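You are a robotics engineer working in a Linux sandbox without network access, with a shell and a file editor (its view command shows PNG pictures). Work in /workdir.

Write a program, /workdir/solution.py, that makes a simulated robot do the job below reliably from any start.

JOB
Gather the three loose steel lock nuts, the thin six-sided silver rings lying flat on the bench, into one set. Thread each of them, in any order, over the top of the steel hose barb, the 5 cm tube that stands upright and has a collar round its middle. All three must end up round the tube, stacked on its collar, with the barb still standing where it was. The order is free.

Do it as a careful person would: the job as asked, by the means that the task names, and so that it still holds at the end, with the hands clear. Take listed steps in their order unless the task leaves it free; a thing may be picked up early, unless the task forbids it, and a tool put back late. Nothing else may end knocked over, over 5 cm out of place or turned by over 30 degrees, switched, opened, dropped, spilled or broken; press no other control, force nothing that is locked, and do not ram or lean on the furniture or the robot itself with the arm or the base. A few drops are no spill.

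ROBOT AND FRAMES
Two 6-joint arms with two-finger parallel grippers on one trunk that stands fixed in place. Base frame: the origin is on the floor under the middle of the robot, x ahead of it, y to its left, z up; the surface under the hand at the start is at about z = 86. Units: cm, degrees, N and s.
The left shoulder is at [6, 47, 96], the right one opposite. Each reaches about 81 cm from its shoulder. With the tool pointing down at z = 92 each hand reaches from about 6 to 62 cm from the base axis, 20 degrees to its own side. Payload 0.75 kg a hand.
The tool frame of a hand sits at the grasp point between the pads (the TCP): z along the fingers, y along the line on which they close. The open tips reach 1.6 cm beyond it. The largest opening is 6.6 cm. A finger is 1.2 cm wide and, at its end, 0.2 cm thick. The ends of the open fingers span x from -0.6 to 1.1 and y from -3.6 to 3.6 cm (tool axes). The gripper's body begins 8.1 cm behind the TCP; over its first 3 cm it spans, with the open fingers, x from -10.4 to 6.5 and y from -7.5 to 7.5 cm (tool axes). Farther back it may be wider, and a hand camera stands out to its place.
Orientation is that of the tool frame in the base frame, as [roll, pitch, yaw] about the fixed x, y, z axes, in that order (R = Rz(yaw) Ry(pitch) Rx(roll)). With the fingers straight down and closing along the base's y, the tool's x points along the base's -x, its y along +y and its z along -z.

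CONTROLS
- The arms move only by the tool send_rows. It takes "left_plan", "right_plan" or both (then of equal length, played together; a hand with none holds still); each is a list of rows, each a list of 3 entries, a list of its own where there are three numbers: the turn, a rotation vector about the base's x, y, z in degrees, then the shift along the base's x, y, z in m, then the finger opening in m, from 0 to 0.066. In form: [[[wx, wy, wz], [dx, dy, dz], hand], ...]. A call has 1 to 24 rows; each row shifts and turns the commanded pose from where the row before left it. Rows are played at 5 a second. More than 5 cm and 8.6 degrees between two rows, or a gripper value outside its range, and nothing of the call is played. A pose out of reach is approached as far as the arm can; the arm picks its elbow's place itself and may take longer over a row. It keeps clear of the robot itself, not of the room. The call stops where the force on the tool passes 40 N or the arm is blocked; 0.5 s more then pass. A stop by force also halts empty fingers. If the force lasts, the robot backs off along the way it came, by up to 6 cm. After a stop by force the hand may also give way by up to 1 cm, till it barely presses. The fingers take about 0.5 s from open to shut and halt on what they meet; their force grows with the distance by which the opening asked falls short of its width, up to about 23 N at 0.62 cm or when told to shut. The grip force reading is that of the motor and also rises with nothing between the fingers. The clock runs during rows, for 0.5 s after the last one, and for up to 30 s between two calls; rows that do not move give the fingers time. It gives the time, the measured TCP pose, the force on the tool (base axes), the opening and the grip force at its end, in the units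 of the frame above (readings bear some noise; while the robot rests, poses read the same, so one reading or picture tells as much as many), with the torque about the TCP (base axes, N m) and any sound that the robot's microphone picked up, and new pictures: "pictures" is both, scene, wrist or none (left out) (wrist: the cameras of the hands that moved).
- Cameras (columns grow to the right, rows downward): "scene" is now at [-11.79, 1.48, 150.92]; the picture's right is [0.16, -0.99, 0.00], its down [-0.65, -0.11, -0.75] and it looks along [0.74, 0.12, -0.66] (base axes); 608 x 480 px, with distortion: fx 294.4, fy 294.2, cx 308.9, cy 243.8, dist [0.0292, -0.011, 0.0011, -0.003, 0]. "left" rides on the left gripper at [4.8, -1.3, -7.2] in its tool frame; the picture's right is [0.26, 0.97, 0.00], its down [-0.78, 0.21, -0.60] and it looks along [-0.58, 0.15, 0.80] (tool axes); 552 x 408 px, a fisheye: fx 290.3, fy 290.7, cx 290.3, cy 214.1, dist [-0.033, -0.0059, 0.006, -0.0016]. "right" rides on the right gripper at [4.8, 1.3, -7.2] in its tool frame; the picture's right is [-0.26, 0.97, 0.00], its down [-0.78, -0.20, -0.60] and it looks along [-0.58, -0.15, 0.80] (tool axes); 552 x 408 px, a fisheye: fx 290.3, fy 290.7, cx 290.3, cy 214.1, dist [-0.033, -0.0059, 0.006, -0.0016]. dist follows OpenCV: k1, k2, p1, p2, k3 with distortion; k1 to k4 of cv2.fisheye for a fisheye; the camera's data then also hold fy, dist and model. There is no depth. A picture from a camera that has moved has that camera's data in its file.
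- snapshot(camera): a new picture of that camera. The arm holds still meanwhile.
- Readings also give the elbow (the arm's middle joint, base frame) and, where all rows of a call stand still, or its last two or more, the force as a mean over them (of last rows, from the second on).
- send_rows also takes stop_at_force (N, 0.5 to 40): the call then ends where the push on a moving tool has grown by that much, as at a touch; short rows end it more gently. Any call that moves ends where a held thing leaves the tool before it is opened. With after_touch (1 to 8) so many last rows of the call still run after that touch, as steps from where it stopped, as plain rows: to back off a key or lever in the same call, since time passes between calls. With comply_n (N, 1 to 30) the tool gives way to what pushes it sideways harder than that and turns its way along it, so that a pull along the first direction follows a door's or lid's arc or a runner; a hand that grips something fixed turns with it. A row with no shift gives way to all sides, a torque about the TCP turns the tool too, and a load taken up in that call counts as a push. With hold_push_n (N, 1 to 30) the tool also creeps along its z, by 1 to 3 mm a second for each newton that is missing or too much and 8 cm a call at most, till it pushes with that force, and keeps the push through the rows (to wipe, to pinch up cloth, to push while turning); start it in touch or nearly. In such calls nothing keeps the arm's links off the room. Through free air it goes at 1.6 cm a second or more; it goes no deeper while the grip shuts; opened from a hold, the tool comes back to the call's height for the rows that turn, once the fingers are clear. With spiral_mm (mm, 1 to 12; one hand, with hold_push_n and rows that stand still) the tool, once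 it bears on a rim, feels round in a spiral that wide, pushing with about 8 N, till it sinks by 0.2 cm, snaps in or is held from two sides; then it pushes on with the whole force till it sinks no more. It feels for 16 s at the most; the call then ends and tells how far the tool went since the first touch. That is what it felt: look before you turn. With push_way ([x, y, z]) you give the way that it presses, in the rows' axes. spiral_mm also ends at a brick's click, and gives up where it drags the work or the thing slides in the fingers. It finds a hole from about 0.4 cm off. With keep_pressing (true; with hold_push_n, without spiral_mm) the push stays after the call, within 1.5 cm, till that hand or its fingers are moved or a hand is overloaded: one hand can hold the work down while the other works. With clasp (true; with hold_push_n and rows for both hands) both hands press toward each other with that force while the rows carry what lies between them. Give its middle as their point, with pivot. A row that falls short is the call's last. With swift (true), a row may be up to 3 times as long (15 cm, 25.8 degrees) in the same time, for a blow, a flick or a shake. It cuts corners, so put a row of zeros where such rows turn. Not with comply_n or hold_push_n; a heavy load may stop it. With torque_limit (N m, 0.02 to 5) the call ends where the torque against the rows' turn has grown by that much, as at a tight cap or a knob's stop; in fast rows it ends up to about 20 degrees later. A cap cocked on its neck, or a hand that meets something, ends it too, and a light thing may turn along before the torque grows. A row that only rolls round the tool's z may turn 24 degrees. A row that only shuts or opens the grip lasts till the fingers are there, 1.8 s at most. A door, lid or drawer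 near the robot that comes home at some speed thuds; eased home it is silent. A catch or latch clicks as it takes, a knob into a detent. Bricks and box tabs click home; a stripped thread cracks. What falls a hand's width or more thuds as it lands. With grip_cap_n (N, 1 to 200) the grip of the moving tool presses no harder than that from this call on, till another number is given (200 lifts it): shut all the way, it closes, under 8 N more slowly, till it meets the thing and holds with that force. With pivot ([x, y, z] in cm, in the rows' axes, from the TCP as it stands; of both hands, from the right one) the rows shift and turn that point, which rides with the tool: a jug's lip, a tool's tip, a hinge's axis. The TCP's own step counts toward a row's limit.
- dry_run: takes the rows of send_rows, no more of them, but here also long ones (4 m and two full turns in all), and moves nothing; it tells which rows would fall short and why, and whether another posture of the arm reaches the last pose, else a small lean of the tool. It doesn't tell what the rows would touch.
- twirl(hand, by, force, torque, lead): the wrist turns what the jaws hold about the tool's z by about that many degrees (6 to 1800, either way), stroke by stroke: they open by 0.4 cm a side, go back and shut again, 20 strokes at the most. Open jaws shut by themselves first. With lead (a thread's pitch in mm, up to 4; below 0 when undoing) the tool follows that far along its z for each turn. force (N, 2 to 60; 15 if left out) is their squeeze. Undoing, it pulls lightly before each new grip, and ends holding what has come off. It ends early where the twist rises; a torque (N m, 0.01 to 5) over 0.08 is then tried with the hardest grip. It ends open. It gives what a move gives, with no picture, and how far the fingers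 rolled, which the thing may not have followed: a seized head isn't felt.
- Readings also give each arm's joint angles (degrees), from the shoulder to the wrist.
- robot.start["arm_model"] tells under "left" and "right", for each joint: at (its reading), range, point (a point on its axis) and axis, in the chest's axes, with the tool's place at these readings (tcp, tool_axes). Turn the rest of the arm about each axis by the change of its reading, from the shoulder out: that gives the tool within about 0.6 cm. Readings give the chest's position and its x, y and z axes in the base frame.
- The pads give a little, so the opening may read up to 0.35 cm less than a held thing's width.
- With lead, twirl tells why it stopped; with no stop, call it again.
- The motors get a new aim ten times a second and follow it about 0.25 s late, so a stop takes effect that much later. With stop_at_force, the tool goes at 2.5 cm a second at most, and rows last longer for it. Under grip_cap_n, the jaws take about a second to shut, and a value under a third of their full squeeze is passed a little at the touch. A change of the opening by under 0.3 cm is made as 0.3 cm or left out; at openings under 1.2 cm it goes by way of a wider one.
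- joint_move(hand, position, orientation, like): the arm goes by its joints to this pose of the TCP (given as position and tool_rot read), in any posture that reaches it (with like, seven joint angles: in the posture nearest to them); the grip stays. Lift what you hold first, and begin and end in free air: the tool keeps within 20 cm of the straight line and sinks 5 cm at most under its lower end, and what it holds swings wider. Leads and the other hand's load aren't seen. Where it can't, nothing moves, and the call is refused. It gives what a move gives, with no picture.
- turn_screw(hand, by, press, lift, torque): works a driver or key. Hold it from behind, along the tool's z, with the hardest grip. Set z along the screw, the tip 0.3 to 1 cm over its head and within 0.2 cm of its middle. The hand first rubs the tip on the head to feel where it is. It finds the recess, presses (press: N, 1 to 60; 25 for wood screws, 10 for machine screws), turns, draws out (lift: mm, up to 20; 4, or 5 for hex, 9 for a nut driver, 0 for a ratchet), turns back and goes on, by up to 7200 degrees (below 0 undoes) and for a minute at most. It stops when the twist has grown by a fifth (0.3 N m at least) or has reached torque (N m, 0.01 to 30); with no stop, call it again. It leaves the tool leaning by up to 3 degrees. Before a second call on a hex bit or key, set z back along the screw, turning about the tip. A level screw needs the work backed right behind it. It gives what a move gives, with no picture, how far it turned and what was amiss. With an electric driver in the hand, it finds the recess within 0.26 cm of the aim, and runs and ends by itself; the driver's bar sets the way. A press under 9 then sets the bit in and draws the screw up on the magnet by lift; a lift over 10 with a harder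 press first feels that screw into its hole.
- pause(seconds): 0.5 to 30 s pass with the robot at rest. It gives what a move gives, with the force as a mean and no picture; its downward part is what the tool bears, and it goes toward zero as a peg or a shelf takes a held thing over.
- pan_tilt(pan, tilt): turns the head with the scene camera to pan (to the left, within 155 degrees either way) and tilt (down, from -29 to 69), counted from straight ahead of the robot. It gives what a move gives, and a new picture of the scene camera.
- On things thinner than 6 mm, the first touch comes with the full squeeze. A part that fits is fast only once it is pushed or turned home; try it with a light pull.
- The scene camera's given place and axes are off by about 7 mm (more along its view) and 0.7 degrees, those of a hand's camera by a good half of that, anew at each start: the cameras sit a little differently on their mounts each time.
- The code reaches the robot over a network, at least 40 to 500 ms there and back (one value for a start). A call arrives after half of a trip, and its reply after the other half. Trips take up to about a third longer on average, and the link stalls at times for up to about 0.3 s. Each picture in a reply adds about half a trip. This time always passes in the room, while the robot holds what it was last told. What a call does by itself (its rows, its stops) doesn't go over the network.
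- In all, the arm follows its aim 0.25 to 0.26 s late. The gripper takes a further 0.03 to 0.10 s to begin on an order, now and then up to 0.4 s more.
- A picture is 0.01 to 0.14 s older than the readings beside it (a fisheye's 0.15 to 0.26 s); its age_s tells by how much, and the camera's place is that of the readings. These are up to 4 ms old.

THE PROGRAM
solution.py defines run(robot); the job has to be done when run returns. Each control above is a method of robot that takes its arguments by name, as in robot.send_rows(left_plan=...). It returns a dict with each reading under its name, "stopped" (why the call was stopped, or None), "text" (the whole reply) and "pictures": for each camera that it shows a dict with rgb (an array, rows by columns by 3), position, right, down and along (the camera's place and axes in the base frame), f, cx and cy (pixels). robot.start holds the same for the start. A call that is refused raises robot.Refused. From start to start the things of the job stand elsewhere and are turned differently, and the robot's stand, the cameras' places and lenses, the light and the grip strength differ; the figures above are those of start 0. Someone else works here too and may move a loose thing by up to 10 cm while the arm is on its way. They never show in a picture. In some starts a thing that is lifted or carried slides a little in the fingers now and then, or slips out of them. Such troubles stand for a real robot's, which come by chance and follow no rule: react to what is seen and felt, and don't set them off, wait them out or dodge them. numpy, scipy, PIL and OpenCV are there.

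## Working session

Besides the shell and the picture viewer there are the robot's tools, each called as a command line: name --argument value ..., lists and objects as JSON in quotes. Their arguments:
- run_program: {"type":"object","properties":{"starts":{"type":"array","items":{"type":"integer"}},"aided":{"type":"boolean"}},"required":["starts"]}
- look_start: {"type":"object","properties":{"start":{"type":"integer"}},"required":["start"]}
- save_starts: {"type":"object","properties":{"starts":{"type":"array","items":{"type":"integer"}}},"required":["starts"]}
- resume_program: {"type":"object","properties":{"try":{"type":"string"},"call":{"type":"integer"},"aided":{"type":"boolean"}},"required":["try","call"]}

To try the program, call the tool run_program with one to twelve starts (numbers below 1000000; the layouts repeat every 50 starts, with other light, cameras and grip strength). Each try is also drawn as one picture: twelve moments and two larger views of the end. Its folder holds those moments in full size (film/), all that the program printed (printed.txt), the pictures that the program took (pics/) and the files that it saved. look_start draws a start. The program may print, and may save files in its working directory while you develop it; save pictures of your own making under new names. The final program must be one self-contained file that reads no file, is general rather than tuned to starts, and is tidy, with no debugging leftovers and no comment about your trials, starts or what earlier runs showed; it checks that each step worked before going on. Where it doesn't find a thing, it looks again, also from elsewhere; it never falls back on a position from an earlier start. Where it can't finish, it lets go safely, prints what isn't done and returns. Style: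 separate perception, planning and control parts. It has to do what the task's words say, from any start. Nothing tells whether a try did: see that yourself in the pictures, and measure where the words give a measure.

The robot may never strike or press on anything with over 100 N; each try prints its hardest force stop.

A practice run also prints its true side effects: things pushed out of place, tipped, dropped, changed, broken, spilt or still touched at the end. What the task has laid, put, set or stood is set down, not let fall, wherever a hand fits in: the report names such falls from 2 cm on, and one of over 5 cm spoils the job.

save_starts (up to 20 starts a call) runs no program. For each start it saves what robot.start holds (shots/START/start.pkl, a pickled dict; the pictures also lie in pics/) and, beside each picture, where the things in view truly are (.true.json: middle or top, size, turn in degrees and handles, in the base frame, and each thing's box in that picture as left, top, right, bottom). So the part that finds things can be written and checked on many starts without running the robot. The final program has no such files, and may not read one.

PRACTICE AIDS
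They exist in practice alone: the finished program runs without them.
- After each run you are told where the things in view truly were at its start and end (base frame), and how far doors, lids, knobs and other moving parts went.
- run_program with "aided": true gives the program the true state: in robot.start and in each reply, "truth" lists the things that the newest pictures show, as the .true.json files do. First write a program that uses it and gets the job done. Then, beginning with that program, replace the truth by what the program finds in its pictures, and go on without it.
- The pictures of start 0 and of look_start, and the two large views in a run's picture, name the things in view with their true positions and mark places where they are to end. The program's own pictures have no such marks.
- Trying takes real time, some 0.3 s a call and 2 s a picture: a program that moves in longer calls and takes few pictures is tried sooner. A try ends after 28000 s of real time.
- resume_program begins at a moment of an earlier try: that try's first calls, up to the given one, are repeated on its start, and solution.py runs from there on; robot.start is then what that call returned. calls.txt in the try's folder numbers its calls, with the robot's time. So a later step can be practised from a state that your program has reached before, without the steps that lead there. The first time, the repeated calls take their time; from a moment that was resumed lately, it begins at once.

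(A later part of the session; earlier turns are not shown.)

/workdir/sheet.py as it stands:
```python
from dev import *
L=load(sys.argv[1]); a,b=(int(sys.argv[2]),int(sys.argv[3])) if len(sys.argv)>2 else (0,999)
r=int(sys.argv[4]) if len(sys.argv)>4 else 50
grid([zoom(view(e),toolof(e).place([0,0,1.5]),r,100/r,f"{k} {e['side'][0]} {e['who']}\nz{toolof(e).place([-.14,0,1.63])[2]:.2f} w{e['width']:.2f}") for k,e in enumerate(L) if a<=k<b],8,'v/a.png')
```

```bash
cd /workdir; cat exp3.py; cat t3.py; cat lay3.py; ls runs shots | head -80; cat shots/0/*/000_scene.true.json 2>/dev/null | head -50; ls shots/0 shots/0/pics
```

```text
LEAN = 27 * DEG
def attitude(heading, lean):
    return turn(UP * heading) @ turn([0, -lean, 0]) @ np.diag([1.0, -1.0, -1.0])
def seat(lean):
    return np.array([TIP_BACK, 0, TIP_END]) + np.interp(lean, [0, LEAN], [0.49, 0.15]) * np.array([np.cos(lean), 0, np.sin(lean)])
def stance(place, heading, lean=LEAN, point=None):
    R = attitude(heading, lean)
    return Pose(R, place - R @ (seat(lean) if point is None else point))

def run(robot):
    a = Arm(robot, "right"); s = "right"; b = Arm(robot, "left"); b.rise_to(106); a.rise_to(106)
    p = np.array([27, 36, 102.]); b.move(stance(p, b.chain.bearing(p) + 30 * DEG))
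    p = np.array([38, 3, 95.]); G = stance(p, a.chain.bearing(p) - 30 * DEG); a.move(G.shifted(UP * 2)); a.move(G)
    q0 = a.joints.copy(); c0 = a.command.copy()
    def st(tag):
        _, ax, pt = a.chain._walk(a.joints); F = np.array(a.reply["right_ft_force"]); T = np.array(a.reply["right_wrist_torque"])
        tau = np.cross(ax, (a.pose.t - pt) / 100) @ F + ax @ T
        print(f"{a.reply['t']:6.1f}", tag, (a.joints - q0) / DEG, (a.command - a.joints) / DEG, tau, (a.pose.place([0, 0, 1.6]) - p) * 10)
    st("start"); a.ease(); st("ease")
    for k in range(5): a._play([a.command] * 3); st("wait")
    for j in (4, 3, 0):
        for d in [1] * 10 + [-1] * 18 + [1] * 8:
            c = a.command.copy(); c[j] += d * (.1 if j else .04) * DEG; a._play([c, c]); st(f"j{j}")
    for rep in range(3):
        for k in range(7):
            c = a.command.copy(); c[1] += .5 * DEG; a._play([*np.linspace(a.command, c, 4)[1:], c]); st("down")
        c = a.command.copy(); c[1] -= 3.5 * DEG; a._play([*np.linspace(a.command, c, 4)[1:], c]); st("up")
from dev import *
T=[]
LEAN=27*DEG
ahead=np.array([np.cos(LEAN),0,np.sin(LEAN)]); up=np.array([np.sin(LEAN),0,-np.cos(LEAN)]); seat=np.array([TIP_BACK,0,TIP_END])+.15*ahead+.2*up
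def draw(im,v,p,P,r=50,s=2):
    u0=v.project(p)
    for u in v.project(P): cv2.circle(im,tuple(np.round((u-u0+r)*s+(s-1)/2).astype(int)),0,(0,255,0),-1)
for run,ks in[(8,[6,14,22,30]),(9,[10,11,12,13,14,15,24,25,26,27,28,29,37,38,39,40,41,42,43])]:
    L=load(run)
    for k in ks:
        e=L[k]; v=view(e); t=toolof(e); a=t.R@ahead; b=np.cross(t.R@up,a)
        c,dr,dl,sh=fit_hole(v,t.place(seat),a,b); d=c-t.place(seat)
        im=zoom(v,t.place(seat),50,2,f'{k} {d@a*10:.2f} {d@b*10:.2f}\n{dr*10:.2f} {dl*10:.2f} {sh:.2f}')
        draw(im,v,t.place(seat),circle(c,(.75+dr+dl)*a,(.75+dr)*b,AROUND)[0]); T.append(im)
L=load(9)
for k,e in enumerate(L):
    v=view(e); p=np.array([35.,5.88,BARB_TOP]) if e['side']=='right' else np.array([34.3,6.4,BARB_TOP]); u=v.project(p)
    if not(20<u[0]<530 and 20<u[1]<390) or apart(p,v.pose.t)>v.pose.t[2]-p[2]: continue
    B=find_bores(v,p,2.5,.05)
    if B:
        c,sh=fit_bore(v,B[0][0]); im=zoom(v,p,50,2,f'{k} {(B[0][0]-p)[:2]*10} {B[0][1]:.2f} {B[1][1] if len(B)>1 else 0:.2f}\n{(c-p)[:2]*10} {sh:.2f}'); draw(im,v,p,circle(c,.36*compass(0),.36*compass(np.pi/2),AROUND[::2])[0]); T.append(im)
grid(T,9,'v/a.png')
import numpy as np, json, glob
for i in range(30):
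    T={}
    for f in glob.glob(f'shots/{i}/pics/*.true.json'):
        for t in json.load(open(f))['things']:
            if t['name'] in('steel lock nut','steel hose barb'): T[tuple(t['centre'])]=t['name']
    d=lambda p:[round(np.hypot(p[0]-6,p[1]-s*47)) for s in(1,-1)]
    b=[p for p in T if 'barb' in T[p]]; n=[p for p in T if 'nut' in T[p]]
    if not b: print(i,'no barb'); continue
    b=b[0]
    print(i,b[:2],d(b),[(d(p),round(np.hypot(p[0]-b[0],p[1]-b[1]),1),'' if any(d(p)[k]<=66 and d(b)[k]<=65 for k in(0,1)) else 'RELAY') for p in n])
runs:
003_start0
004_start8
005_start8
006_start8
007_start6
008_start6
009_start6
010_start6

shots:
0
1
10
11
12
13
14
15
16
17
18
19
2
20
21
22
23
24
25
26
27
28
29
3
4
5
6
7
8
9
{"time_s": 0.0, "things": [{"name": "steel lock nut", "centre": [30.7, 18.0, 86.2], "size": [2.1, 1.8, 0.4], "yaw": 82.0, "tilt": 0, "foot_top_z": [86.0, 86.4], "box": [270, 310, 277, 318]}, {"name": "steel hose barb", "centre": [45.6, -9.4, 88.6], "size": [1.8, 1.8, 5.1], "yaw": -124.0, "tilt": 0, "foot_top_z": [86.0, 91.1], "box": [378, 269, 386, 285]}, {"name": "steel lock nut", "centre": [43.5, -12.1, 86.2], "size": [2.1, 1.8, 0.4], "yaw": 152.0, "tilt": 0, "foot_top_z": [86.0, 86.4], "box": [387, 287, 395, 292]}, {"name": "steel lock nut", "centre": [39.5, 1.6, 86.2], "size": [2.1, 1.8, 0.4], "yaw": -170.0, "tilt": 0, "foot_top_z": [86.0, 86.4], "box": [336, 292, 344, 298]}, {"name": "bronze bush", "centre": [58.3, 1.0, 86.5], "size": [1.2, 1.2, 1.0], "yaw": -90.0, "tilt": 0, "foot_top_z": [86.0, 87.0]}, {"name": "blue plastic cradle", "centre": [59.4, -1.6, 86.4], "size": [2.8, 1.2, 0.7], "yaw": -113.0, "tilt": 0, "foot_top_z": [86.0, 86.7], "box": [351, 244, 361, 249]}, {"name": "threaded brass nipple", "centre": [62.1, -2.7, 86.9], "size": [1.7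, 1.5, 1.8], "yaw": 178.0, "tilt": 0, "foot_top_z": [86.0, 87.8], "box": [357, 237, 361, 244]}, {"name": "brass nozzle", "centre": [59.8, -24.1, 87.1], "size": [1.7, 1.5, 1.5], "yaw": 164.0, "tilt": 0, "foot_top_z": [86.4, 87.9]}, {"name": "green tray for passed parts", "centre": [57.5, -27.5, 87.1], "size": [11.0, 8.5, 2.2], "yaw": -90.0, "tilt": 0, "foot_top_z": [86.0, 88.2], "box": [432, 246, 465, 272]}, {"name": "white flanged bearing", "centre": [60.9, 2.9, 86.4], "size": [1.2, 1.2, 0.8], "yaw": -90.0, "tilt": 0, "foot_top_z": [86.0, 86.8]}, {"name": "white plastic roller", "centre": [62.4, 0.3, 86.5], "size": [2.2, 2.2, 1.0], "yaw": -68.0, "tilt": 0, "foot_top_z": [86.0, 87.0], "box": [347, 237, 353, 243]}, {"name": "brass nozzle", "centre": [59.8, -27.4, 87.1], "size": [1.7, 1.5, 1.5], "yaw": -42.0, "tilt": 0, "foot_top_z": [86.4, 87.9]}, {"name": "brass nozzle", "centre": [65.6, -3.4, 86.7], "size": [1.7, 1.5, 1.5], "yaw": -171.0, "tilt": 0, "foot_top_z": [86.0, 87.5]}, {"name": "brass nozzle", "centre": [59.7, -29.9, 87.1], "size": [1.7, 1.5, 1.5], "yaw": 90.0, "tilt": 0, "foot_top_z": [86.4, 87.9], "box": [446, 251, 452, 257]}, {"name": "threaded nickel sleeve", "centre": [65.3, 0.2, 86.7], "size": [1.1, 1.0, 1.5], "yaw": -174.0, "tilt": 0, "foot_top_z": [86.0, 87.5]}, {"name": "nickel pipe union", "centre": [63.8, 4.6, 86.7], "size": [1.5, 1.7, 2.2], "yaw": 173.0, "tilt": 98, "foot_top_z": [85.9, 87.6], "box": [335, 232, 340, 239]}]}shots/0:
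pics
start.pkl

shots/0/pics:
000_left.json
000_left.png
000_left.true.json
000_right.json
000_right.png
000_right.true.json
000_scene.json
000_scene.png
000_scene.true.json
```

```bash
cd /workdir; head -150 runs/009*/printed.txt; cat runs/009*/calls.txt | head -20
```

```text
  10.0 r park       tip [ 27.03 -36.01 102.64] miss [ 0.05 -0.01  0.57] q [0.1  1.13 0.13 0.07 0.33 0.31] w 6.60 [5.8, 9.2, 6.9]
  16.6 l park       tip [ 27.05  36.03 102.6 ] miss [0.08 0.03 0.54] q [ 0.21  0.8   0.34 -0.    0.06  0.4 ] w 6.60 [6.2, -8.7, 5.8]
  18.8 r run        tip [ 24.05 -21.99  97.35] miss [0.07 0.02 0.28] q [ 0.07  0.2   0.33 -0.01 -0.32 -0.07] w 6.60 [-3.2, -8.5, -0.9]
  19.6 r LOOK 0 run off [-0.   -0.26  0.37 -2.34  0.17  0.69] ((61, 45), 0.4) [ 0.02  0.01  0.01  0.04 -0.01  0.  ] w 6.60 []
  21.3 r run        tip [ 23.76 -17.06  97.01] miss [-0.22 -0.05 -0.05] q [-0.16  0.19 -0.2  -0.36 -0.05  0.11] w 6.60 [-3.6, -11.3, -2.9]
  22.1 r LOOK 1 run off [-0.   -0.28  0.35 -2.37  0.21  0.76] ((101, 84), 0.31) [ 0.03 -0.01  0.    0.    0.04 -0.01] w 6.60 []
  24.4 r run        tip [23.92 -4.23 96.89] miss [-0.06 -0.21 -0.17] q [-0.03 -0.13  0.04 -0.11 -0.69 -0.31] w 6.60 [-3.5, -15.3, -3.4]
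  25.2 r LOOK 2 run off [-0.   -0.25  0.33 -2.42  0.2   0.79] ((62, 44), 0.42) [-0.    0.    0.    0.01  0.    0.02] w 6.60 []
  27.2 r run        tip [34.79 -3.96 96.92] miss [-0.19  0.05 -0.14] q [-0.19  0.08 -0.39  0.01  0.32  0.03] w 6.60 [-8.8, -15.2, -4.0]
  28.0 r LOOK 3 run off [-0.   -0.22  0.31 -2.42  0.22  0.83] ((42, 35), 0.33) [ 0.01  0.   -0.    0.01 -0.02  0.  ] w 6.60 [('nut', 32.1, -2.2, 86.2, 0)]
  30.4 r run        tip [ 35.   -19.96  96.75] miss [ 0.02  0.05 -0.31] q [-0.05 -0.51  0.02  0.1   0.06 -0.2 ] w 6.60 [8.8, 13.6, 2.2]
  31.2 r LOOK 4 run off [-0.   -0.17  0.26 -2.39  0.28  0.88] ((60, 52), 0.29) [-0.02  0.01  0.   -0.02  0.   -0.01] w 6.60 []
  33.3 r run        tip [ 45.96 -20.09  97.02] miss [-0.02 -0.09 -0.05] q [ 0.1  -0.07  0.1  -0.19 -0.31  0.47] w 6.60 [-12.6, -9.8, -5.1]
  34.1 r LOOK 5 run off [-0.   -0.14  0.23 -2.42  0.29  0.9 ] ((45, 41), 0.29) [-0.    0.01  0.    0.01 -0.    0.02] w 6.60 []
  36.4 r run        tip [46.04 -5.97 96.91] miss [ 0.06  0.04 -0.15] q [ 0.04 -0.27  0.18 -0.04 -0.01  0.1 ] w 6.60 [-13.3, -17.0, -6.1]
  37.2 r LOOK 6 run off [-0.   -0.14  0.21 -2.45  0.33  0.94] ((72, 49), 0.45) [ 0.01 -0.02 -0.    0.01  0.04  0.01] w 6.60 []
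  40.8 r run        tip [32.07 -2.18 92.28] miss [-0.01  0.02 -0.79] q [-0.02 -0.82 -0.15  0.08  0.36 -0.19] w 3.30 [8.1, 20.0, -1.3]
  42.0 r settle     tip [32.   -2.19 92.66] miss [-0.08  0.01 -0.41] q [-0.08 -0.64  0.35 -0.11 -0.43 -0.01] w 3.30 [0.0, -0.2, -9.6]
  43.2 r settle     tip [32.08 -2.08 93.19] miss [0.01 0.12 0.12] q [-0.02 -0.06  0.34 -0.09 -0.11 -0.01] w 3.30 [7.2, 20.6, 0.7]
  44.4 r settle     tip [32.09 -2.2  93.2 ] miss [ 0.01 -0.    0.01] q [ 0.06  0.17 -0.27 -0.05  0.36 -0.1 ] w 3.30 [7.0, 21.8, 0.4]
  45.2 r LOOK 7 run off [-0.   -0.14  0.22 -2.43  0.32  0.93] ((29, 22), 0.39) [ 0.    0.01  0.    0.   -0.02 -0.  ] w 3.30 [('nut', 32.1, -2.2, 86.2, 0)]
rings [(array([32.53, -2.74, 86.3 ]), 0.20356114208698273), (array([35.13,  7.37, 86.3 ]), 0.05627020075917244)]
  47.6 r settle     tip [32.7  -2.61 89.24] miss [0.19 0.13 0.18] q [ 0.2   0.1   0.16 -0.06  0.35  0.42] w 3.30 [0.4, 2.9, 5.7]
  48.8 r settle     tip [32.61 -3.02 88.89] miss [ 0.1  -0.28 -0.35] q [ 0.14 -0.34 -0.12  0.15 -0.3  -0.12] w 3.30 [-2.8, -11.1, -0.3]
  50.0 r settle     tip [32.49 -2.7  89.12] miss [-0.02  0.04 -0.12] q [-0.01 -0.16  0.06 -0.07  0.06  0.08] w 3.30 [4.1, 8.6, -5.2]
  50.8 r LOOK 8 run off [ 0.   -0.12  0.2  -2.43  0.35  0.92] ((96, 87), 0.32) [ 0.01  0.02 -0.01 -0.01 -0.01 -0.01] w 3.30 [('nut', 32.1, -2.2, 86.2, 0)]
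rings [(array([32.54, -2.76, 86.3 ]), 0.23834426701068878), (array([35.17,  7.89, 86.3 ]), 0.05335245653986931)]
  53.1 r settle     tip [32.38 -2.71 87.14] miss [-0.14  0.06  0.07] q [-0.17  0.19 -0.2   0.06  0.15 -0.24] w 3.30 [1.2, 3.4, 5.0]
  54.3 r settle     tip [32.47 -2.81 86.93] miss [-0.05 -0.04 -0.21] q [-0.04 -0.11 -0.24  0.08  0.22  0.01] w 3.30 [-5.7, -12.3, 2.2]
  55.1 r LOOK 9 run off [-0.   -0.13  0.2  -2.44  0.34  0.93] ((118, 96), 0.44) [-0.   -0.    0.   -0.01 -0.02 -0.01] w 3.30 [('nut', 32.1, -2.2, 86.2, 0)]
rings [(array([32.59, -2.76, 86.3 ]), 0.2647615671157837)]
  57.0 r settle     tip [32.53 -2.87 86.75] miss [-0.04 -0.1  -0.11] q [-0.03 -0.07 -0.1   0.06 -0.14 -0.17] w 3.30 [-5.6, -13.6, 1.0]
  58.2 r settle     tip [32.62 -2.82 86.72] miss [ 0.05 -0.05 -0.03] q [ 0.06 -0.11  0.14 -0.02 -0.22 -0.06] w 3.30 [-6.4, -16.6, 1.9]
  59.4 r settle     tip [32.63 -2.62 86.86] miss [0.06 0.14 0.14] q [ 0.04  0.05  0.19 -0.05  0.14  0.12] w 3.30 [7.3, 19.3, -3.9]
  60.6 r settle     tip [32.55 -2.77 86.9 ] miss [-0.01 -0.01  0.04] q [-0.04  0.04 -0.    0.07 -0.08 -0.02] w 3.30 [4.5, 9.8, -7.7]
  62.8 r run        tip [32.6  -2.87 86.19] miss [ 0.04 -0.1   0.33] q [ 0.04  0.34  0.09 -0.06 -0.5   0.24] w 3.25 [-3.8, -5.6, 9.5]
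grip 1.72 24.4
grip 1.72 24.1
  69.6 r run        tip [32.58 -2.76 87.99] miss [ 0.02  0.   -0.07] q [ 0.04 -0.16  0.17 -0.11 -0.12 -0.01] w 1.72 [1.2, 0.1, -8.6]
  70.4 r LOOK 10 run off [-0.   -0.12  0.2  -2.44  0.34  0.93] ((102, 85), 0.4) [ 0.01 -0.   -0.    0.01  0.01  0.  ] w 1.72 [('nut', 32.1, -2.1, 88.0, 0)]
held [(array([32.63, -2.75, 88.28]), 0.09514319896697998)] [array([-0.  ,  0.01,  1.71])] [-0.01  0.    1.7 ]
  72.3 r run        tip [32.51 -2.68 94.03] miss [-0.05  0.09 -0.03] q [-0.09  0.01 -0.11  0.06  0.27 -0.3 ] w 1.72 [1.1, -0.3, -9.6]
  74.3 r run        tip [34.24  6.32 93.99] miss [-0.04 -0.07 -0.17] q [-0.16 -0.31  0.28  0.4  -0.56 -0.27] w 1.72 [-9.5, -21.0, -2.5]
  75.5 r settle     tip [34.27  6.47 94.01] miss [-0.01  0.09 -0.15] q [ 0.02 -0.35  0.41 -0.24 -0.19  0.48] w 1.72 [6.3, 21.9, 1.6]
  76.7 r settle     tip [34.45  6.37 93.89] miss [ 0.16 -0.02 -0.12] q [ 0.14 -0.13 -0.03  0.07  0.22 -0.04] w 1.72 [10.9, 26.9, 1.8]
  77.9 r settle     tip [34.29  6.4  93.73] miss [ 0.01  0.01 -0.16] q [ 0.01  0.07 -0.49  0.1   0.6  -0.14] w 1.72 [11.4, 27.1, 1.3]
  78.7 r LOOK 11 run off [-0.   -0.12  0.2  -2.44  0.35  0.91] ((34, 32), 0.34) [-0.01 -0.01 -0.    0.    0.01  0.02] w 1.72 [('nut', 33.7, 7.0, 93.7, 0), ('arb', 34.3, 6.4, 88.6, 0)]
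held [(array([34.29,  6.34, 93.98]), 0.08424026519060135)] [-0.04  0.04  1.69] barb [(array([34.85,  5.94, 91.1 ]), 0.046424541622400284)]
  80.4 r settle     tip [34.97  6.11 92.71] miss [0.13 0.12 0.05] q [ 0.12  0.15 -0.35 -0.01  0.9   0.01] w 1.72 [1.5, 3.5, 6.0]
  81.6 r settle     tip [34.86  5.82 92.56] miss [ 0.02 -0.17 -0.16] q [ 0.11  0.05 -0.3  -0.09 -0.02  0.09] w 1.72 [-10.1, -21.7, -3.3]
  82.8 r settle     tip [34.86  5.99 92.53] miss [ 0.02  0.   -0.03] q [ 0.03 -0.27  0.5  -0.15 -0.5   0.17] w 1.72 [-5.6, -15.5, -1.5]
  83.6 r LOOK 12 run off [-0.   -0.12  0.2  -2.44  0.35  0.91] ((146, 134), 0.24) [-0.01  0.    0.   -0.    0.01 -0.01] w 1.72 [('nut', 34.3, 6.6, 92.5, 0), ('arb', 34.3, 6.4, 88.6, 0)]
held [(array([34.85,  5.96, 92.76]), 0.022196147590875626)] [-0.06  0.04  1.68] barb [(array([34.97,  5.89, 91.1 ]), 0.29907411336898804)]
  85.0 r settle     tip [35.01  6.07 92.15] miss [0.03 0.13 0.39] q [ 0.07  0.09  0.56 -0.37 -0.3   0.56] w 1.72 [1.9, 3.6, 6.3]
  86.2 r settle     tip [34.99  6.   91.66] miss [ 0.02  0.05 -0.11] q [ 0.03 -0.12  0.   -0.07  0.2   0.1 ] w 1.72 [2.4, 5.1, 5.9]
  87.0 r LOOK 13 run off [-0.   -0.12  0.2  -2.44  0.36  0.91] ((155, 143), 0.27) [ 0.01 -0.   -0.01 -0.01  0.01  0.01] w 1.72 [('nut', 34.4, 6.6, 91.6, 0), ('arb', 34.3, 6.4, 88.6, 0)]
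held [(array([33.82,  5.47, 91.85]), 0.0827183723449707)] [-1.16 -0.17  1.12] barb [(array([35.05,  5.85, 91.1 ]), 0.11576900631189346)]
  88.7 r settle     tip [36.03  6.29 91.59] miss [-0.18 -0.09 -0.07] q [-0.11  0.26 -0.57  0.01  0.15  0.12] w 1.72 [-11.2, -21.6, -3.1]
  89.9 r settle     tip [36.2   6.33 91.53] miss [-0.01 -0.05 -0.06] q [ 0.04 -0.14  0.22 -0.16 -0.36 -0.56] w 1.72 [-8.0, -15.0, -1.2]
  91.9 r run        tip [36.45  6.23 90.6 ] miss [ 0.24 -0.15 -0.06] q [ 0.09 -0.08 -0.03  0.58 -0.06 -0.17] w 1.72 [-1.4, -2.3, 5.3]
  92.7 r LOOK 14 run off [-0.   -0.12  0.2  -2.44  0.36  0.91] ((130, 117), 0.28) [-0.    0.01 -0.   -0.   -0.01  0.01] w 1.72 [('nut', 35.9, 6.8, 90.5, 5), ('arb', 34.3, 6.4, 88.6, 0)]
  94.8 r run        tip [36.06  6.46 89.97] miss [-0.15  0.08  0.11] q [-0.18  0.1   0.01  0.05 -0.06  0.05] w 1.72 [1.8, 2.8, 4.2]
  95.6 r LOOK 15 run off [-0.   -0.12  0.2  -2.44  0.35  0.92] ((146, 123), 0.32) [-0.   -0.01  0.01  0.01 -0.   -0.02] w 1.72 [('nut', 35.5, 7.0, 89.9, 5), ('arb', 34.1, 6.4, 88.6, 5)]
  98.0 r run        tip [36.26  6.38 88.83] miss [ 0.04 -0.    0.06] q [-0.02  0.05 -0.03  0.21  0.04 -0.05] w 1.72 [1.4, 3.8, 5.9]
  98.8 r LOOK 16 run off [ 0.   -0.11  0.2  -2.44  0.37  0.91] ((145, 130), 0.27) [ 0.01  0.03 -0.01 -0.   -0.02  0.01] w 1.72 [('nut', 35.7, 7.0, 88.7, 5), ('arb', 34.2, 6.4, 88.6, 1)]
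 102.3 r LOOK 17 run off [ 0.   -0.11  0.2  -2.44  0.37  0.91] ((143, 126), 0.28) [-0.    0.01  0.01  0.01 -0.01  0.  ] w 3.62 [('nut', 37.6, 7.0, 86.2, 180), ('arb', 34.3, 6.4, 88.6, 0)]
 105.2 r run        tip [35.03  5.91 93.64] miss [ 0.    0.07 -0.03] q [ 0.08 -0.02 -0.02 -0.31  0.24  0.36] w 3.62 [0.5, 1.1, -8.3]
 106.0 r LOOK 18 run off [-0.   -0.08  0.2  -2.45  0.4   0.91] ((112, 110), 0.19) [ 0.   -0.01  0.01 -0.01  0.02 -0.03] w 3.62 [('nut', 37.6, 7.0, 86.2, 180), ('arb', 34.3, 6.4, 88.6, 0)]
 109.2 r run        tip [39.96 -1.73 94.02] miss [0.15 0.06 0.36] q [ 0.04  0.17  0.27  0.2  -0.   -0.16] w 6.60 [11.9, 19.9, 0.1]
 110.0 r LOOK 19 run off [-0.   -0.07  0.19 -2.41  0.4   0.92] ((83, 76), 0.21) [-0.01 -0.01 -0.   -0.    0.01  0.01] w 6.60 []
 112.7 r run        tip [30.14 13.46 93.6 ] miss [-0.11 -0.   -0.07] q [-0.04 -0.65  1.27 -0.22 -0.97  0.15] w 6.60 [-6.9, -31.6, -5.3]
 113.5 r LOOK 20 run off [-0.    0.    0.07 -2.44  0.46  1.  ] ((68, 53), 0.29) [ 0.02 -0.01  0.01  0.02  0.05  0.04] w 6.60 []
 117.9 r run        tip [27.9  -6.41 93.53] miss [-0.08  0.    0.46] q [-0.23  0.59 -0.02  0.33 -0.24 -0.21] w 3.30 [5.9, 16.3, -0.9]
 119.1 r settle     tip [28.06 -6.4  93.47] miss [0.08 0.01 0.41] q [ 0.2   0.66 -0.27 -0.12  0.53  0.26] w 3.30 [0.0, 3.6, 5.3]
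 120.3 r settle     tip [27.91 -6.37 93.12] miss [-0.07  0.04  0.05] q [ 0.    0.22 -0.26 -0.15  0.45  0.16] w 3.30 [-1.8, -6.9, 0.7]
 121.1 r LOOK 21 run off [ 0.   -0.    0.05 -2.44  0.47  1.  ] ((36, 26), 0.24) [ 0.   -0.   -0.01  0.   -0.02  0.  ] w 3.30 [('nut', 28.0, -6.4, 86.2, 0)]
rings [(array([28.4 , -6.91, 86.3 ]), 0.296326607465744)]
 123.5 r settle     tip [28.39 -7.   89.06] miss [ 0.01 -0.08 -0.01] q [ 0.1   0.08 -0.08 -0.19 -0.01  0.31] w 3.30 [-0.3, 2.5, 5.9]
 124.3 r LOOK 22 run off [ 0.   -0.01  0.05 -2.44  0.46  1.  ] ((84, 73), 0.41) [ 0.01 -0.01  0.    0.01  0.01  0.01] w 3.30 [('nut', 28.0, -6.4, 86.2, 0)]
rings [(array([28.45, -6.93, 86.3 ]), 0.30953770875930786)]
 126.4 r settle     tip [28.38 -7.02 87.08] miss [-0.05 -0.08  0.01] q [ 0.05  0.15 -0.14 -0.28 -0.    0.34] w 3.30 [1.0, 2.3, 6.2]
 127.2 r LOOK 23 run off [-0.    0.    0.04 -2.44  0.48  0.99] ((94, 77), 0.37) [-0.02  0.02 -0.01 -0.03 -0.01 -0.01] w 3.30 [('nut', 28.0, -6.4, 86.2, 0)]
rings [(array([28.45, -6.91, 86.3 ]), 0.3586955964565277)]
 129.1 r settle     tip [28.44 -7.09 86.68] miss [ 0.01 -0.16 -0.18] q [ 0.04 -0.15 -0.11  0.07 -0.16 -0.18] w 3.30 [-1.4, -6.3, 4.4]
 130.3 r settle     tip [28.38 -7.04 86.57] miss [-0.05 -0.11 -0.11] q [-0.11 -0.14  0.05  0.1  -0.45 -0.3 ] w 3.30 [-3.8, -10.4, 2.9]
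 131.5 r settle     tip [28.41 -6.93 86.61] miss [-0.02  0.    0.04] q [-0.05  0.02  0.08 -0.07 -0.19  0.05] w 3.30 [-0.7, -0.1, 5.4]
 133.3 r run        tip [28.38 -6.75 86.19] miss [-0.04  0.18  0.32] q [ 0.07  0.43  0.   -0.58  0.35  0.52] w 3.31 [-3.0, 1.1, 10.2]
grip 1.73 23.6
grip 1.72 24.1
 140.0 r run        tip [28.31 -7.   88.07] miss [-0.12 -0.08  0.01] q [-0.    0.32 -0.5  -0.09  0.46 -0.11] w 1.72 [1.7, 1.0, -9.8]
 140.8 r LOOK 24 run off [-0.    0.01  0.04 -2.44  0.48  0.99] ((86, 70), 0.35) [-0.    0.    0.02 -0.    0.01 -0.01] w 1.72 [('nut', 27.8, -6.5, 88.1, 1)]
held [(array([28.27, -7.12, 88.35]), 0.15595170855522156)] [array([-0.12,  0.1 ,  1.64])] [-0.01  0.    1.7 ]
 142.7 r run        tip [28.27 -7.05 94.03] miss [-0.16 -0.13 -0.03] q [-0.16  0.24 -0.38  0.11 -0.   -0.23] w 1.72 [0.9, -0.3, -10.4]
 144.9 r run        tip [34.3   6.28 93.92] miss [ 0.02 -0.11 -0.24] q [ 0.09 -0.02 -0.35 -0.06  0.17 -0.25] w 1.72 [-9.9, -22.5, -4.4]
 146.1 r settle     tip [34.39  6.39 94.05] miss [ 0.11  0.   -0.12] q [ 0.09 -0.19  0.12  0.02  0.03  0.24] w 1.72 [-5.6, -13.0, -0.7]
 147.5 r settle     tip [34.32  6.48 94.2 ] miss [0.04 0.09 0.15] q [-0.02 -0.06  0.34  0.06 -0.1   0.03] w 1.72 [5.1, 12.7, 1.5]
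 148.7 r settle     tip [34.12  6.32 93.72] miss [-0.16 -0.07 -0.48] q [-0.05 -0.11 -0.59 -0.17  0.32  0.13] w 1.72 [8.2, 20.5, -0.1]
 149.9 r settle     tip [34.23  6.35 94.09] miss [-0.05 -0.04 -0.11] q [-0.03 -0.   -0.18  0.    0.04 -0.07] w 1.72 [-2.0, -4.4, -7.4]
 151.1 r settle     tip [34.38  6.7  94.48] miss [0.1  0.31 0.4 ] q [-0.02 -0.01  0.56  0.03  0.29 -0.05] w 1.72 [3.8, 8.5, -1.7]
 152.4 r settle     tip [34.33  6.11 93.94] miss [ 0.05 -0.28 -0.15] q [ 0.03  0.04 -0.24  0.31 -0.41 -0.25] w 1.72 [0.2, -0.4, -5.9]
 153.2 r LOOK 25 run off [-0.    0.01  0.04 -2.44  0.48  0.99] None  w 1.72 [('arb', 34.3, 6.4, 88.6, 0), ('nut', 33.6, 6.7, 93.9, 2)]
held [] [-0.01  0.    1.7 ] barb [(array([35.37,  6.54, 91.1 ]), 0.06110336259007454)]
 154.8 r settle     tip [35.39  6.67 92.69] miss [0.05 0.14 0.02] q [ 0.   -0.37  0.73 -0.12 -0.36 -0.06] w 1.72 [-8.2, -17.0, -0.7]
 156.0 r settle     tip [35.44  6.79 92.64] miss [ 0.1   0.26 -0.05] q [ 0.02 -0.34  0.4  -0.05  0.4   0.22] w 1.72 [11.0, 24.5, 0.6]
 157.2 r settle     tip [35.37  6.49 92.36] miss [ 0.02 -0.03 -0.28] q [ 0.04 -0.28  0.03 -0.05 -0.04  0.07] w 1.72 [11.1, 25.8, 0.0]
 158.0 r LOOK 26 run off [-0.    0.01  0.05 -2.44  0.49  0.99] ((143, 126), 0.25) [ 0.    0.   -0.01 -0.01 -0.   -0.01] w 1.72 [('nut', 37.6, 7.0, 86.2, 180), ('arb', 34.3, 6.4, 88.6, 0), ('nut', 34.7, 7.0, 92.3, 1)]
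held [(array([33.98,  5.58, 92.59]), 0.049018602818250656)] [-1.5   0.02  0.95] barb [(array([34.97,  5.84, 91.1 ]), 0.2122950255870819)]
 159.7 r settle     tip [36.38  6.7  91.74] miss [ 0.02 -0.03 -0.03] q [ 0.02  0.08 -0.24  0.08  0.22  0.12] w 1.72 [-11.0, -23.5, -2.7]
 160.5 r LOOK 27 run off [-0.    0.01  0.05 -2.44  0.49  0.99] ((140, 122), 0.25) [-0.01 -0.01  0.    0.02  0.02  0.02] w 1.72 [('nut', 37.6, 7.0, 86.2, 180), ('arb', 34.3, 6.4, 88.6, 0), ('nut', 35.7, 7.3, 91.7, 1)]
held [(array([36.38,  6.49, 91.97]), 0.02166152000427246)] [-0.15  0.17  1.64] barb [(array([35.85,  6.71, 91.1 ]), 0.12437927722930908), (array([35.04,  6.66, 91.1 ]), 0.04427158832550049), (array([34.2 ,  6.36, 91.1 ]), 0.03867313638329506), (array([35.83,  5.06, 91.1 ]), 0.03546692803502083)]
 162.1 r settle     tip [35.81  6.82 91.44] miss [-0.05 -0.1  -0.23] q [-0.07  0.01 -0.44  0.24  0.17 -0.19] w 1.72 [3.8, 6.5, 6.5]
 163.2 r settle     tip [35.9   6.96 91.46] miss [0.03 0.04 0.02] q [ 0.02 -0.01  0.01 -0.    0.14 -0.05] w 1.72 [-3.3, -5.9, 1.3]
 164.4 r settle     tip [35.89  6.86 91.41] miss [ 0.02 -0.06 -0.05] q [ 0.04  0.1  -0.27  0.04  0.18 -0.09] w 1.72 [-7.2, -16.8, -0.8]
 165.7 r settle     tip [35.84  6.93 91.41] miss [-0.03  0.01  0.  ] q [-0.04  0.01 -0.02  0.04 -0.   -0.13] w 1.72 [0.7, -2.3, 2.0]
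 167.4 r run        tip [35.92  7.15 91.32] miss [0.05 0.23 0.65] q [-0.13  0.15  0.77  0.21 -0.35 -0.12] w 1.72 [2.6, 5.1, 8.0]
 168.2 r LOOK 28 run off [-0.    0.01  0.05 -2.44  0.49  0.99] ((152, 138), 0.25) [-0.   -0.01 -0.   -0.01  0.01 -0.01] w 1.72 [('nut', 37.6, 7.0, 86.2, 180), ('arb', 34.4, 6.5, 88.6, 3), ('nut', 35.2, 7.7, 91.3, 2)]
 171.2 r run        tip [35.82  6.93 89.86] miss [-0.05  0.01 -0.01] q [ 0.02  0.46 -0.98 -0.    1.09  0.11] w 1.72 [1.8, 4.3, 7.7]
 172.1 r LOOK 29 run off [-0.    0.01  0.05 -2.43  0.5   0.98] ((140, 128), 0.22) [ 0.    0.01 -0.02  0.02 -0.05  0.05] w 1.72 [('nut', 37.6, 7.0, 86.2, 180), ('arb', 34.3, 6.3, 88.6, 3), ('nut', 35.2, 7.4, 89.9, 27)]
 174.2 r run        tip [36.01  6.9  89.8 ] miss [ 0.14 -0.02  0.63] q [ 0.08  0.55  0.07  0.14 -0.14  0.29] w 1.72 [-8.4, -18.5, 5.4]
 175.0 r LOOK 30 run off [-0.    0.01  0.04 -2.43  0.5   0.98] ((160, 143), 0.26) [ 0.01 -0.01  0.01 -0.03  0.07 -0.05] w 1.72 [('nut', 37.6, 7.0, 86.2, 180), ('arb', 34.3, 6.3, 88.6, 3), ('nut', 35.3, 7.4, 89.8, 27)]
 178.7 r LOOK 31 run off [ 0.    0.01  0.04 -2.43  0.5   0.98] ((150, 135), 0.27) [-0.01  0.01  0.    0.01 -0.03 -0.  ] w 3.62 [('nut', 37.6, 7.0, 86.2, 180), ('arb', 34.2, 6.3, 88.6, 0), ('nut', 35.8, 8.1, 86.2, 180)]
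 181.2 r run        tip [35.81  6.45 93.39] miss [-0.01 -0.25 -0.28] q [ 0.02  0.09 -0.59  0.23 -0.02  0.14] w 3.62 [-0.1, -1.0, -8.9]
 182.0 r LOOK 32 run off [-0.   -0.    0.05 -2.43  0.5   0.99] ((131, 123), 0.21) [-0.01  0.01  0.   -0.    0.    0.01] w 3.62 [('nut', 37.6, 7.0, 86.2, 180), ('arb', 34.2, 6.3, 88.6, 0), ('nut', 35.8, 8.1, 86.2, 180)]
 185.1 r run        tip [40.53 -0.83 93.9 ] miss [-0.07  0.11  0.23] q [-0.23  0.03  0.35  0.3  -0.39 -0.26] w 6.60 [11.9, 21.5, -0.3]
 185.9 r LOOK 33 run off [-0.    0.    0.04 -2.42  0.49  0.98] ((94, 85), 0.24) [-0.01 -0.01 -0.   -0.01  0.02  0.01] w 6.60 []
 190.0 r run        tip [22.96 10.13 92.43] miss [-0.12 -0.06 -0.63] q [-0.   -0.47 -0.18 -0.31  0.05 -0.03] w 3.30 [-3.7, -26.7, -3.2]
 191.2 r settle     tip [23.02 10.21 92.93] miss [-0.06  0.02 -0.13] q [-0.04 -0.22  0.19 -0.1  -0.16 -0.08] w 3.30 [0.8, 0.5, -9.0]
 192.0 r LOOK 34 run off [-0.    0.    0.04 -2.42  0.49  0.98] None  w 3.30 [('nut', 23.1, 10.2, 86.2, 0)]
rings [(array([23.7 ,  9.79, 86.3 ]), 0.2803392708301544)]
 194.2 r settle     tip [23.63  9.76 88.83] miss [-0.04 -0.02 -0.24] q [ 0.1  -0.11 -0.13 -0.42  0.19 -0.07] w 3.30 [-0.2, 4.3, 6.6]
 195.0 r LOOK 35 run off [ 0.   -0.    0.04 -2.42  0.5   0.97] ((51, 45), 0.32) [ 0.   -0.01 -0.01 -0.01 -0.02  0.01] w 3.30 [('nut', 23.1, 10.2, 86.2, 0)]
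rings [(array([23.71,  9.74, 86.3 ]), 0.2717870771884918)]
 197.0 r settle     tip [23.73  9.68 86.95] miss [ 0.04 -0.05 -0.12] q [ 0.03 -0.05 -0.14  0.06  0.08  0.07] w 3.30 [1.6, 4.3, 6.5]
 197.8 r LOOK 36 run off [ 0.   -0.    0.04 -2.42  0.5   0.97] ((72, 51), 0.41) [ 0.    0.01  0.    0.    0.   -0.01] w 3.30 [('nut', 23.1, 10.2, 86.2, 0)]
rings [(array([23.73,  9.77, 86.3 ]), 0.3186335265636444)]
 199.8 r settle     tip [23.57  9.71 86.6 ] miss [-0.15 -0.05 -0.27] q [-0.13 -0.26  0.03 -0.04 -0.17  0.05] w 3.30 [-3.4, -24.4, 1.0]
 201.0 r settle     tip [23.72  9.72 86.67] miss [ 0.01 -0.04  0.07] q [-0.05  0.04  0.03  0.16 -0.2  -0.29] w 3.30 [1.5, 15.2, -4.9]
 202.8 r run        tip [23.82  9.89 86.17] miss [0.11 0.13 0.31] q [-0.02  0.14  0.18  0.38  0.03 -0.43] w 3.31 [-1.9, 2.6, 8.5]
grip 1.73 24.3
grip 1.73 24.2
 209.4 r run        tip [23.67  9.8  87.96] miss [-0.05  0.04 -0.1 ] q [ 0.07  0.   -0.13 -0.32  0.31  0.06] w 1.73 [-1.1, -1.3, -8.3]
 210.2 r LOOK 37 run off [-0.   -0.    0.04 -2.42  0.51  0.97] ((62, 51), 0.32) [-0.01  0.01  0.01  0.01  0.01  0.03] w 1.73 [('nut', 23.0, 10.2, 88.0, 1)]
held [(array([23.65,  9.76, 88.26]), 0.09430406242609024)] [array([-0.08,  0.04,  1.67])] [-0.01  0.    1.7 ]
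 212.2 r run        tip [23.55  9.73 93.99] miss [-0.16 -0.03 -0.08] q [-0.03  0.38 -0.76 -0.3   0.58 -0.34] w 1.73 [0.5, -0.7, -9.9]
 214.0 r run        tip [34.27  6.37 94.16] miss [-0.01 -0.02 -0.  ] q [-0.02  0.07 -0.14  0.07  0.09  0.22] w 1.73 [9.1, 22.1, 0.2]
 215.2 r settle     tip [34.39  6.37 94.42] miss [ 0.11 -0.02  0.25] q [ 0.17 -0.14  0.81 -0.34 -0.77  0.2 ] w 1.73 [-5.8, -13.5, -1.8]
 216.4 r settle     tip [34.35  6.42 94.46] miss [0.07 0.04 0.04] q [ 0.06 -0.17  0.39 -0.08 -0.23  0.05] w 1.73 [6.4, 14.1, -1.5]
 217.6 r settle     tip [34.3   6.46 94.49] miss [0.02 0.07 0.03] q [-0.01 -0.11  0.24 -0.   -0.05  0.02] w 1.73 [5.6, 11.5, -2.5]
 218.8 r settle     tip [34.26  6.43 94.46] miss [-0.02  0.05 -0.03] q [-0.05 -0.15  0.22  0.04 -0.15 -0.06] w 1.73 [11.0, 25.5, 1.8]
 219.6 r LOOK 38 run off [-0.   -0.    0.04 -2.42  0.51  0.97] None  w 1.73 [('arb', 34.2, 6.3, 88.6, 0), ('nut', 35.8, 8.1, 86.2, 180), ('nut', 33.6, 7.0, 94.4, 1)]
1 1.6 s joint_move
2 3.3 s joint_move
3 8.8 s send_rows
4 10.0 s send_rows
5 15.4 s send_rows
6 16.6 s send_rows
7 18.8 s send_rows
8 19.6 s send_rows
9 21.3 s send_rows
10 22.1 s send_rows
11 24.4 s send_rows
12 25.2 s send_rows
13 27.2 s send_rows
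14 28.0 s send_rows
15 30.4 s send_rows
16 31.2 s send_rows
17 33.3 s send_rows
18 34.1 s send_rows
19 36.4 s send_rows
20 37.2 s send_rows
```

```bash
cd /workdir; python sheet.py 9 7 39 60; python lay3.py
```

```text
0 (45.6, -9.4) [69, 55] [([38, 70], np.float64(31.2), 'RELAY'), ([70, 51], np.float64(3.4), ''), ([56, 59], np.float64(12.6), '')]
1 (39.5, -1.6) [59, 56] [([46, 72], np.float64(18.2), ''), ([58, 44], np.float64(14.9), ''), ([35, 68], np.float64(24.0), '')]
2 (29.2, 10.1) [44, 62] [([60, 69], np.float64(20.8), ''), ([77, 34], np.float64(36.0), ''), ([43, 55], np.float64(8.8), '')]
3 (23.7, -1.5) [52, 49] [([51, 61], np.float64(14.3), ''), ([64, 40], np.float64(12.7), ''), ([38, 73], np.float64(24.4), '')]
4 (42.4, 5.7) [55, 64] [([55, 59], np.float64(5.0), ''), ([66, 38], np.float64(25.7), ''), ([46, 68], np.float64(8.9), '')]
5 (39.6, -11.0) [67, 49] [([58, 60], np.float64(12.9), ''), ([79, 41], np.float64(13.3), ''), ([51, 62], np.float64(17.5), '')]
6 (34.3, 6.4) [49, 60] [([56, 52], np.float64(8.9), ''), ([58, 46], np.float64(14.3), ''), ([41, 60], np.float64(11.8), '')]
7 (51.8, -4.8) [69, 62] [([43, 68], np.float64(25.7), 'RELAY'), ([65, 40], np.float64(24.9), ''), ([54, 50], np.float64(23.8), '')]
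8 (31.7, -8.0) [61, 47] [([48, 68], np.float64(21.3), ''), ([71, 36], np.float64(12.1), ''), ([41, 65], np.float64(21.6), '')]
9 (22.5, -6.1) [56, 44] [([33, 84], np.float64(39.8), ''), ([60, 57], np.float64(18.9), ''), ([45, 54], np.float64(11.0), '')]
10 (32.1, -13.1) [66, 43] [([62, 58], np.float64(15.6), ''), ([81, 32], np.float64(15.9), ''), ([41, 58], np.float64(24.3), '')]
11 (27.5, -9.7) [61, 43] [([48, 57], np.float64(14.5), ''), ([69, 32], np.float64(11.0), ''), ([48, 62], np.float64(18.8), '')]
12 (33.3, 13.0) [44, 66] [([51, 54], np.float64(12.2), ''), ([68, 39], np.float64(29.2), 'RELAY'), ([41, 59], np.float64(10.8), '')]
13 (42.8, 0.9) [59, 60] [([40, 65], np.float64(18.9), ''), ([56, 48], np.float64(15.7), ''), ([37, 64], np.float64(22.9), '')]
14 (21.8, 3.1) [47, 53] [([42, 73], np.float64(21.7), ''), ([71, 54], np.float64(28.3), ''), ([30, 72], np.float64(19.8), '')]
15 (24.9, -7.2) [57, 44] [([40, 65], np.float64(21.7), ''), ([53, 55], np.float64(11.0), ''), ([36, 64], np.float64(22.6), '')]
16 (48.9, -4.1) [67, 61] [([51, 70], np.float64(17.1), 'RELAY'), ([70, 37], np.float64(24.0), ''), ([59, 49], np.float64(16.4), '')]
17 (40.8, 6.9) [53, 64] [([51, 53], np.float64(14.4), ''), ([61, 57], np.float64(9.5), ''), ([42, 59], np.float64(16.8), '')]
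18 (39.8, -6.6) [63, 53] [([38, 72], np.float64(27.9), ''), ([69, 51], np.float64(5.9), ''), ([51, 61], np.float64(13.1), '')]
19 (36.7, -5.2) [61, 52] [([43, 81], np.float64(31.4), ''), ([64, 39], np.float64(14.2), ''), ([33, 66], np.float64(27.2), '')]
20 (44.3, -6.8) [66, 56] [([47, 78], np.float64(27.7), 'RELAY'), ([59, 48], np.float64(13.3), ''), ([42, 70], np.float64(25.1), 'RELAY')]
21 (45.1, 7.1) [56, 67] [([56, 75], np.float64(8.1), ''), ([57, 52], np.float64(15.0), ''), ([44, 60], np.float64(17.0), '')]
22 (32.8, -13.7) [66, 43] [([37, 68], np.float64(31.6), 'RELAY'), ([64, 41], np.float64(4.0), ''), ([50, 49], np.float64(16.9), '')]
23 (33.2, 3.1) [52, 57] [([55, 63], np.float64(8.1), ''), ([66, 43], np.float64(16.3), ''), ([45, 57], np.float64(8.1), '')]
24 (41.7, -0.1) [59, 59] [([46, 72], np.float64(16.7), ''), ([64, 47], np.float64(11.8), ''), ([35, 72], np.float64(24.3), '')]
25 (43.6, 17.4) [48, 75] [([55, 75], np.float64(7.5), ''), ([56, 56], np.float64(19.0), ''), ([43, 60], np.float64(18.2), '')]
26 (39.6, -11.5) [67, 49] [([61, 72], np.float64(23.6), 'RELAY'), ([57, 48], np.float64(12.2), ''), ([45, 74], np.float64(29.7), 'RELAY')]
27 (27.2, 9.7) [43, 61] [([43, 64], np.float64(4.3), ''), ([74, 40], np.float64(31.7), ''), ([35, 66], np.float64(7.9), '')]
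28 (22.7, 6.0) [44, 56] [([50, 76], np.float64(26.0), ''), ([73, 47], np.float64(29.9), ''), ([60, 43], np.float64(16.2), '')]
29 (41.6, 12.7) [49, 70] [([51, 64], np.float64(5.3), ''), ([58, 56], np.float64(14.4), ''), ([44, 73], np.float64(6.2), '')]
```

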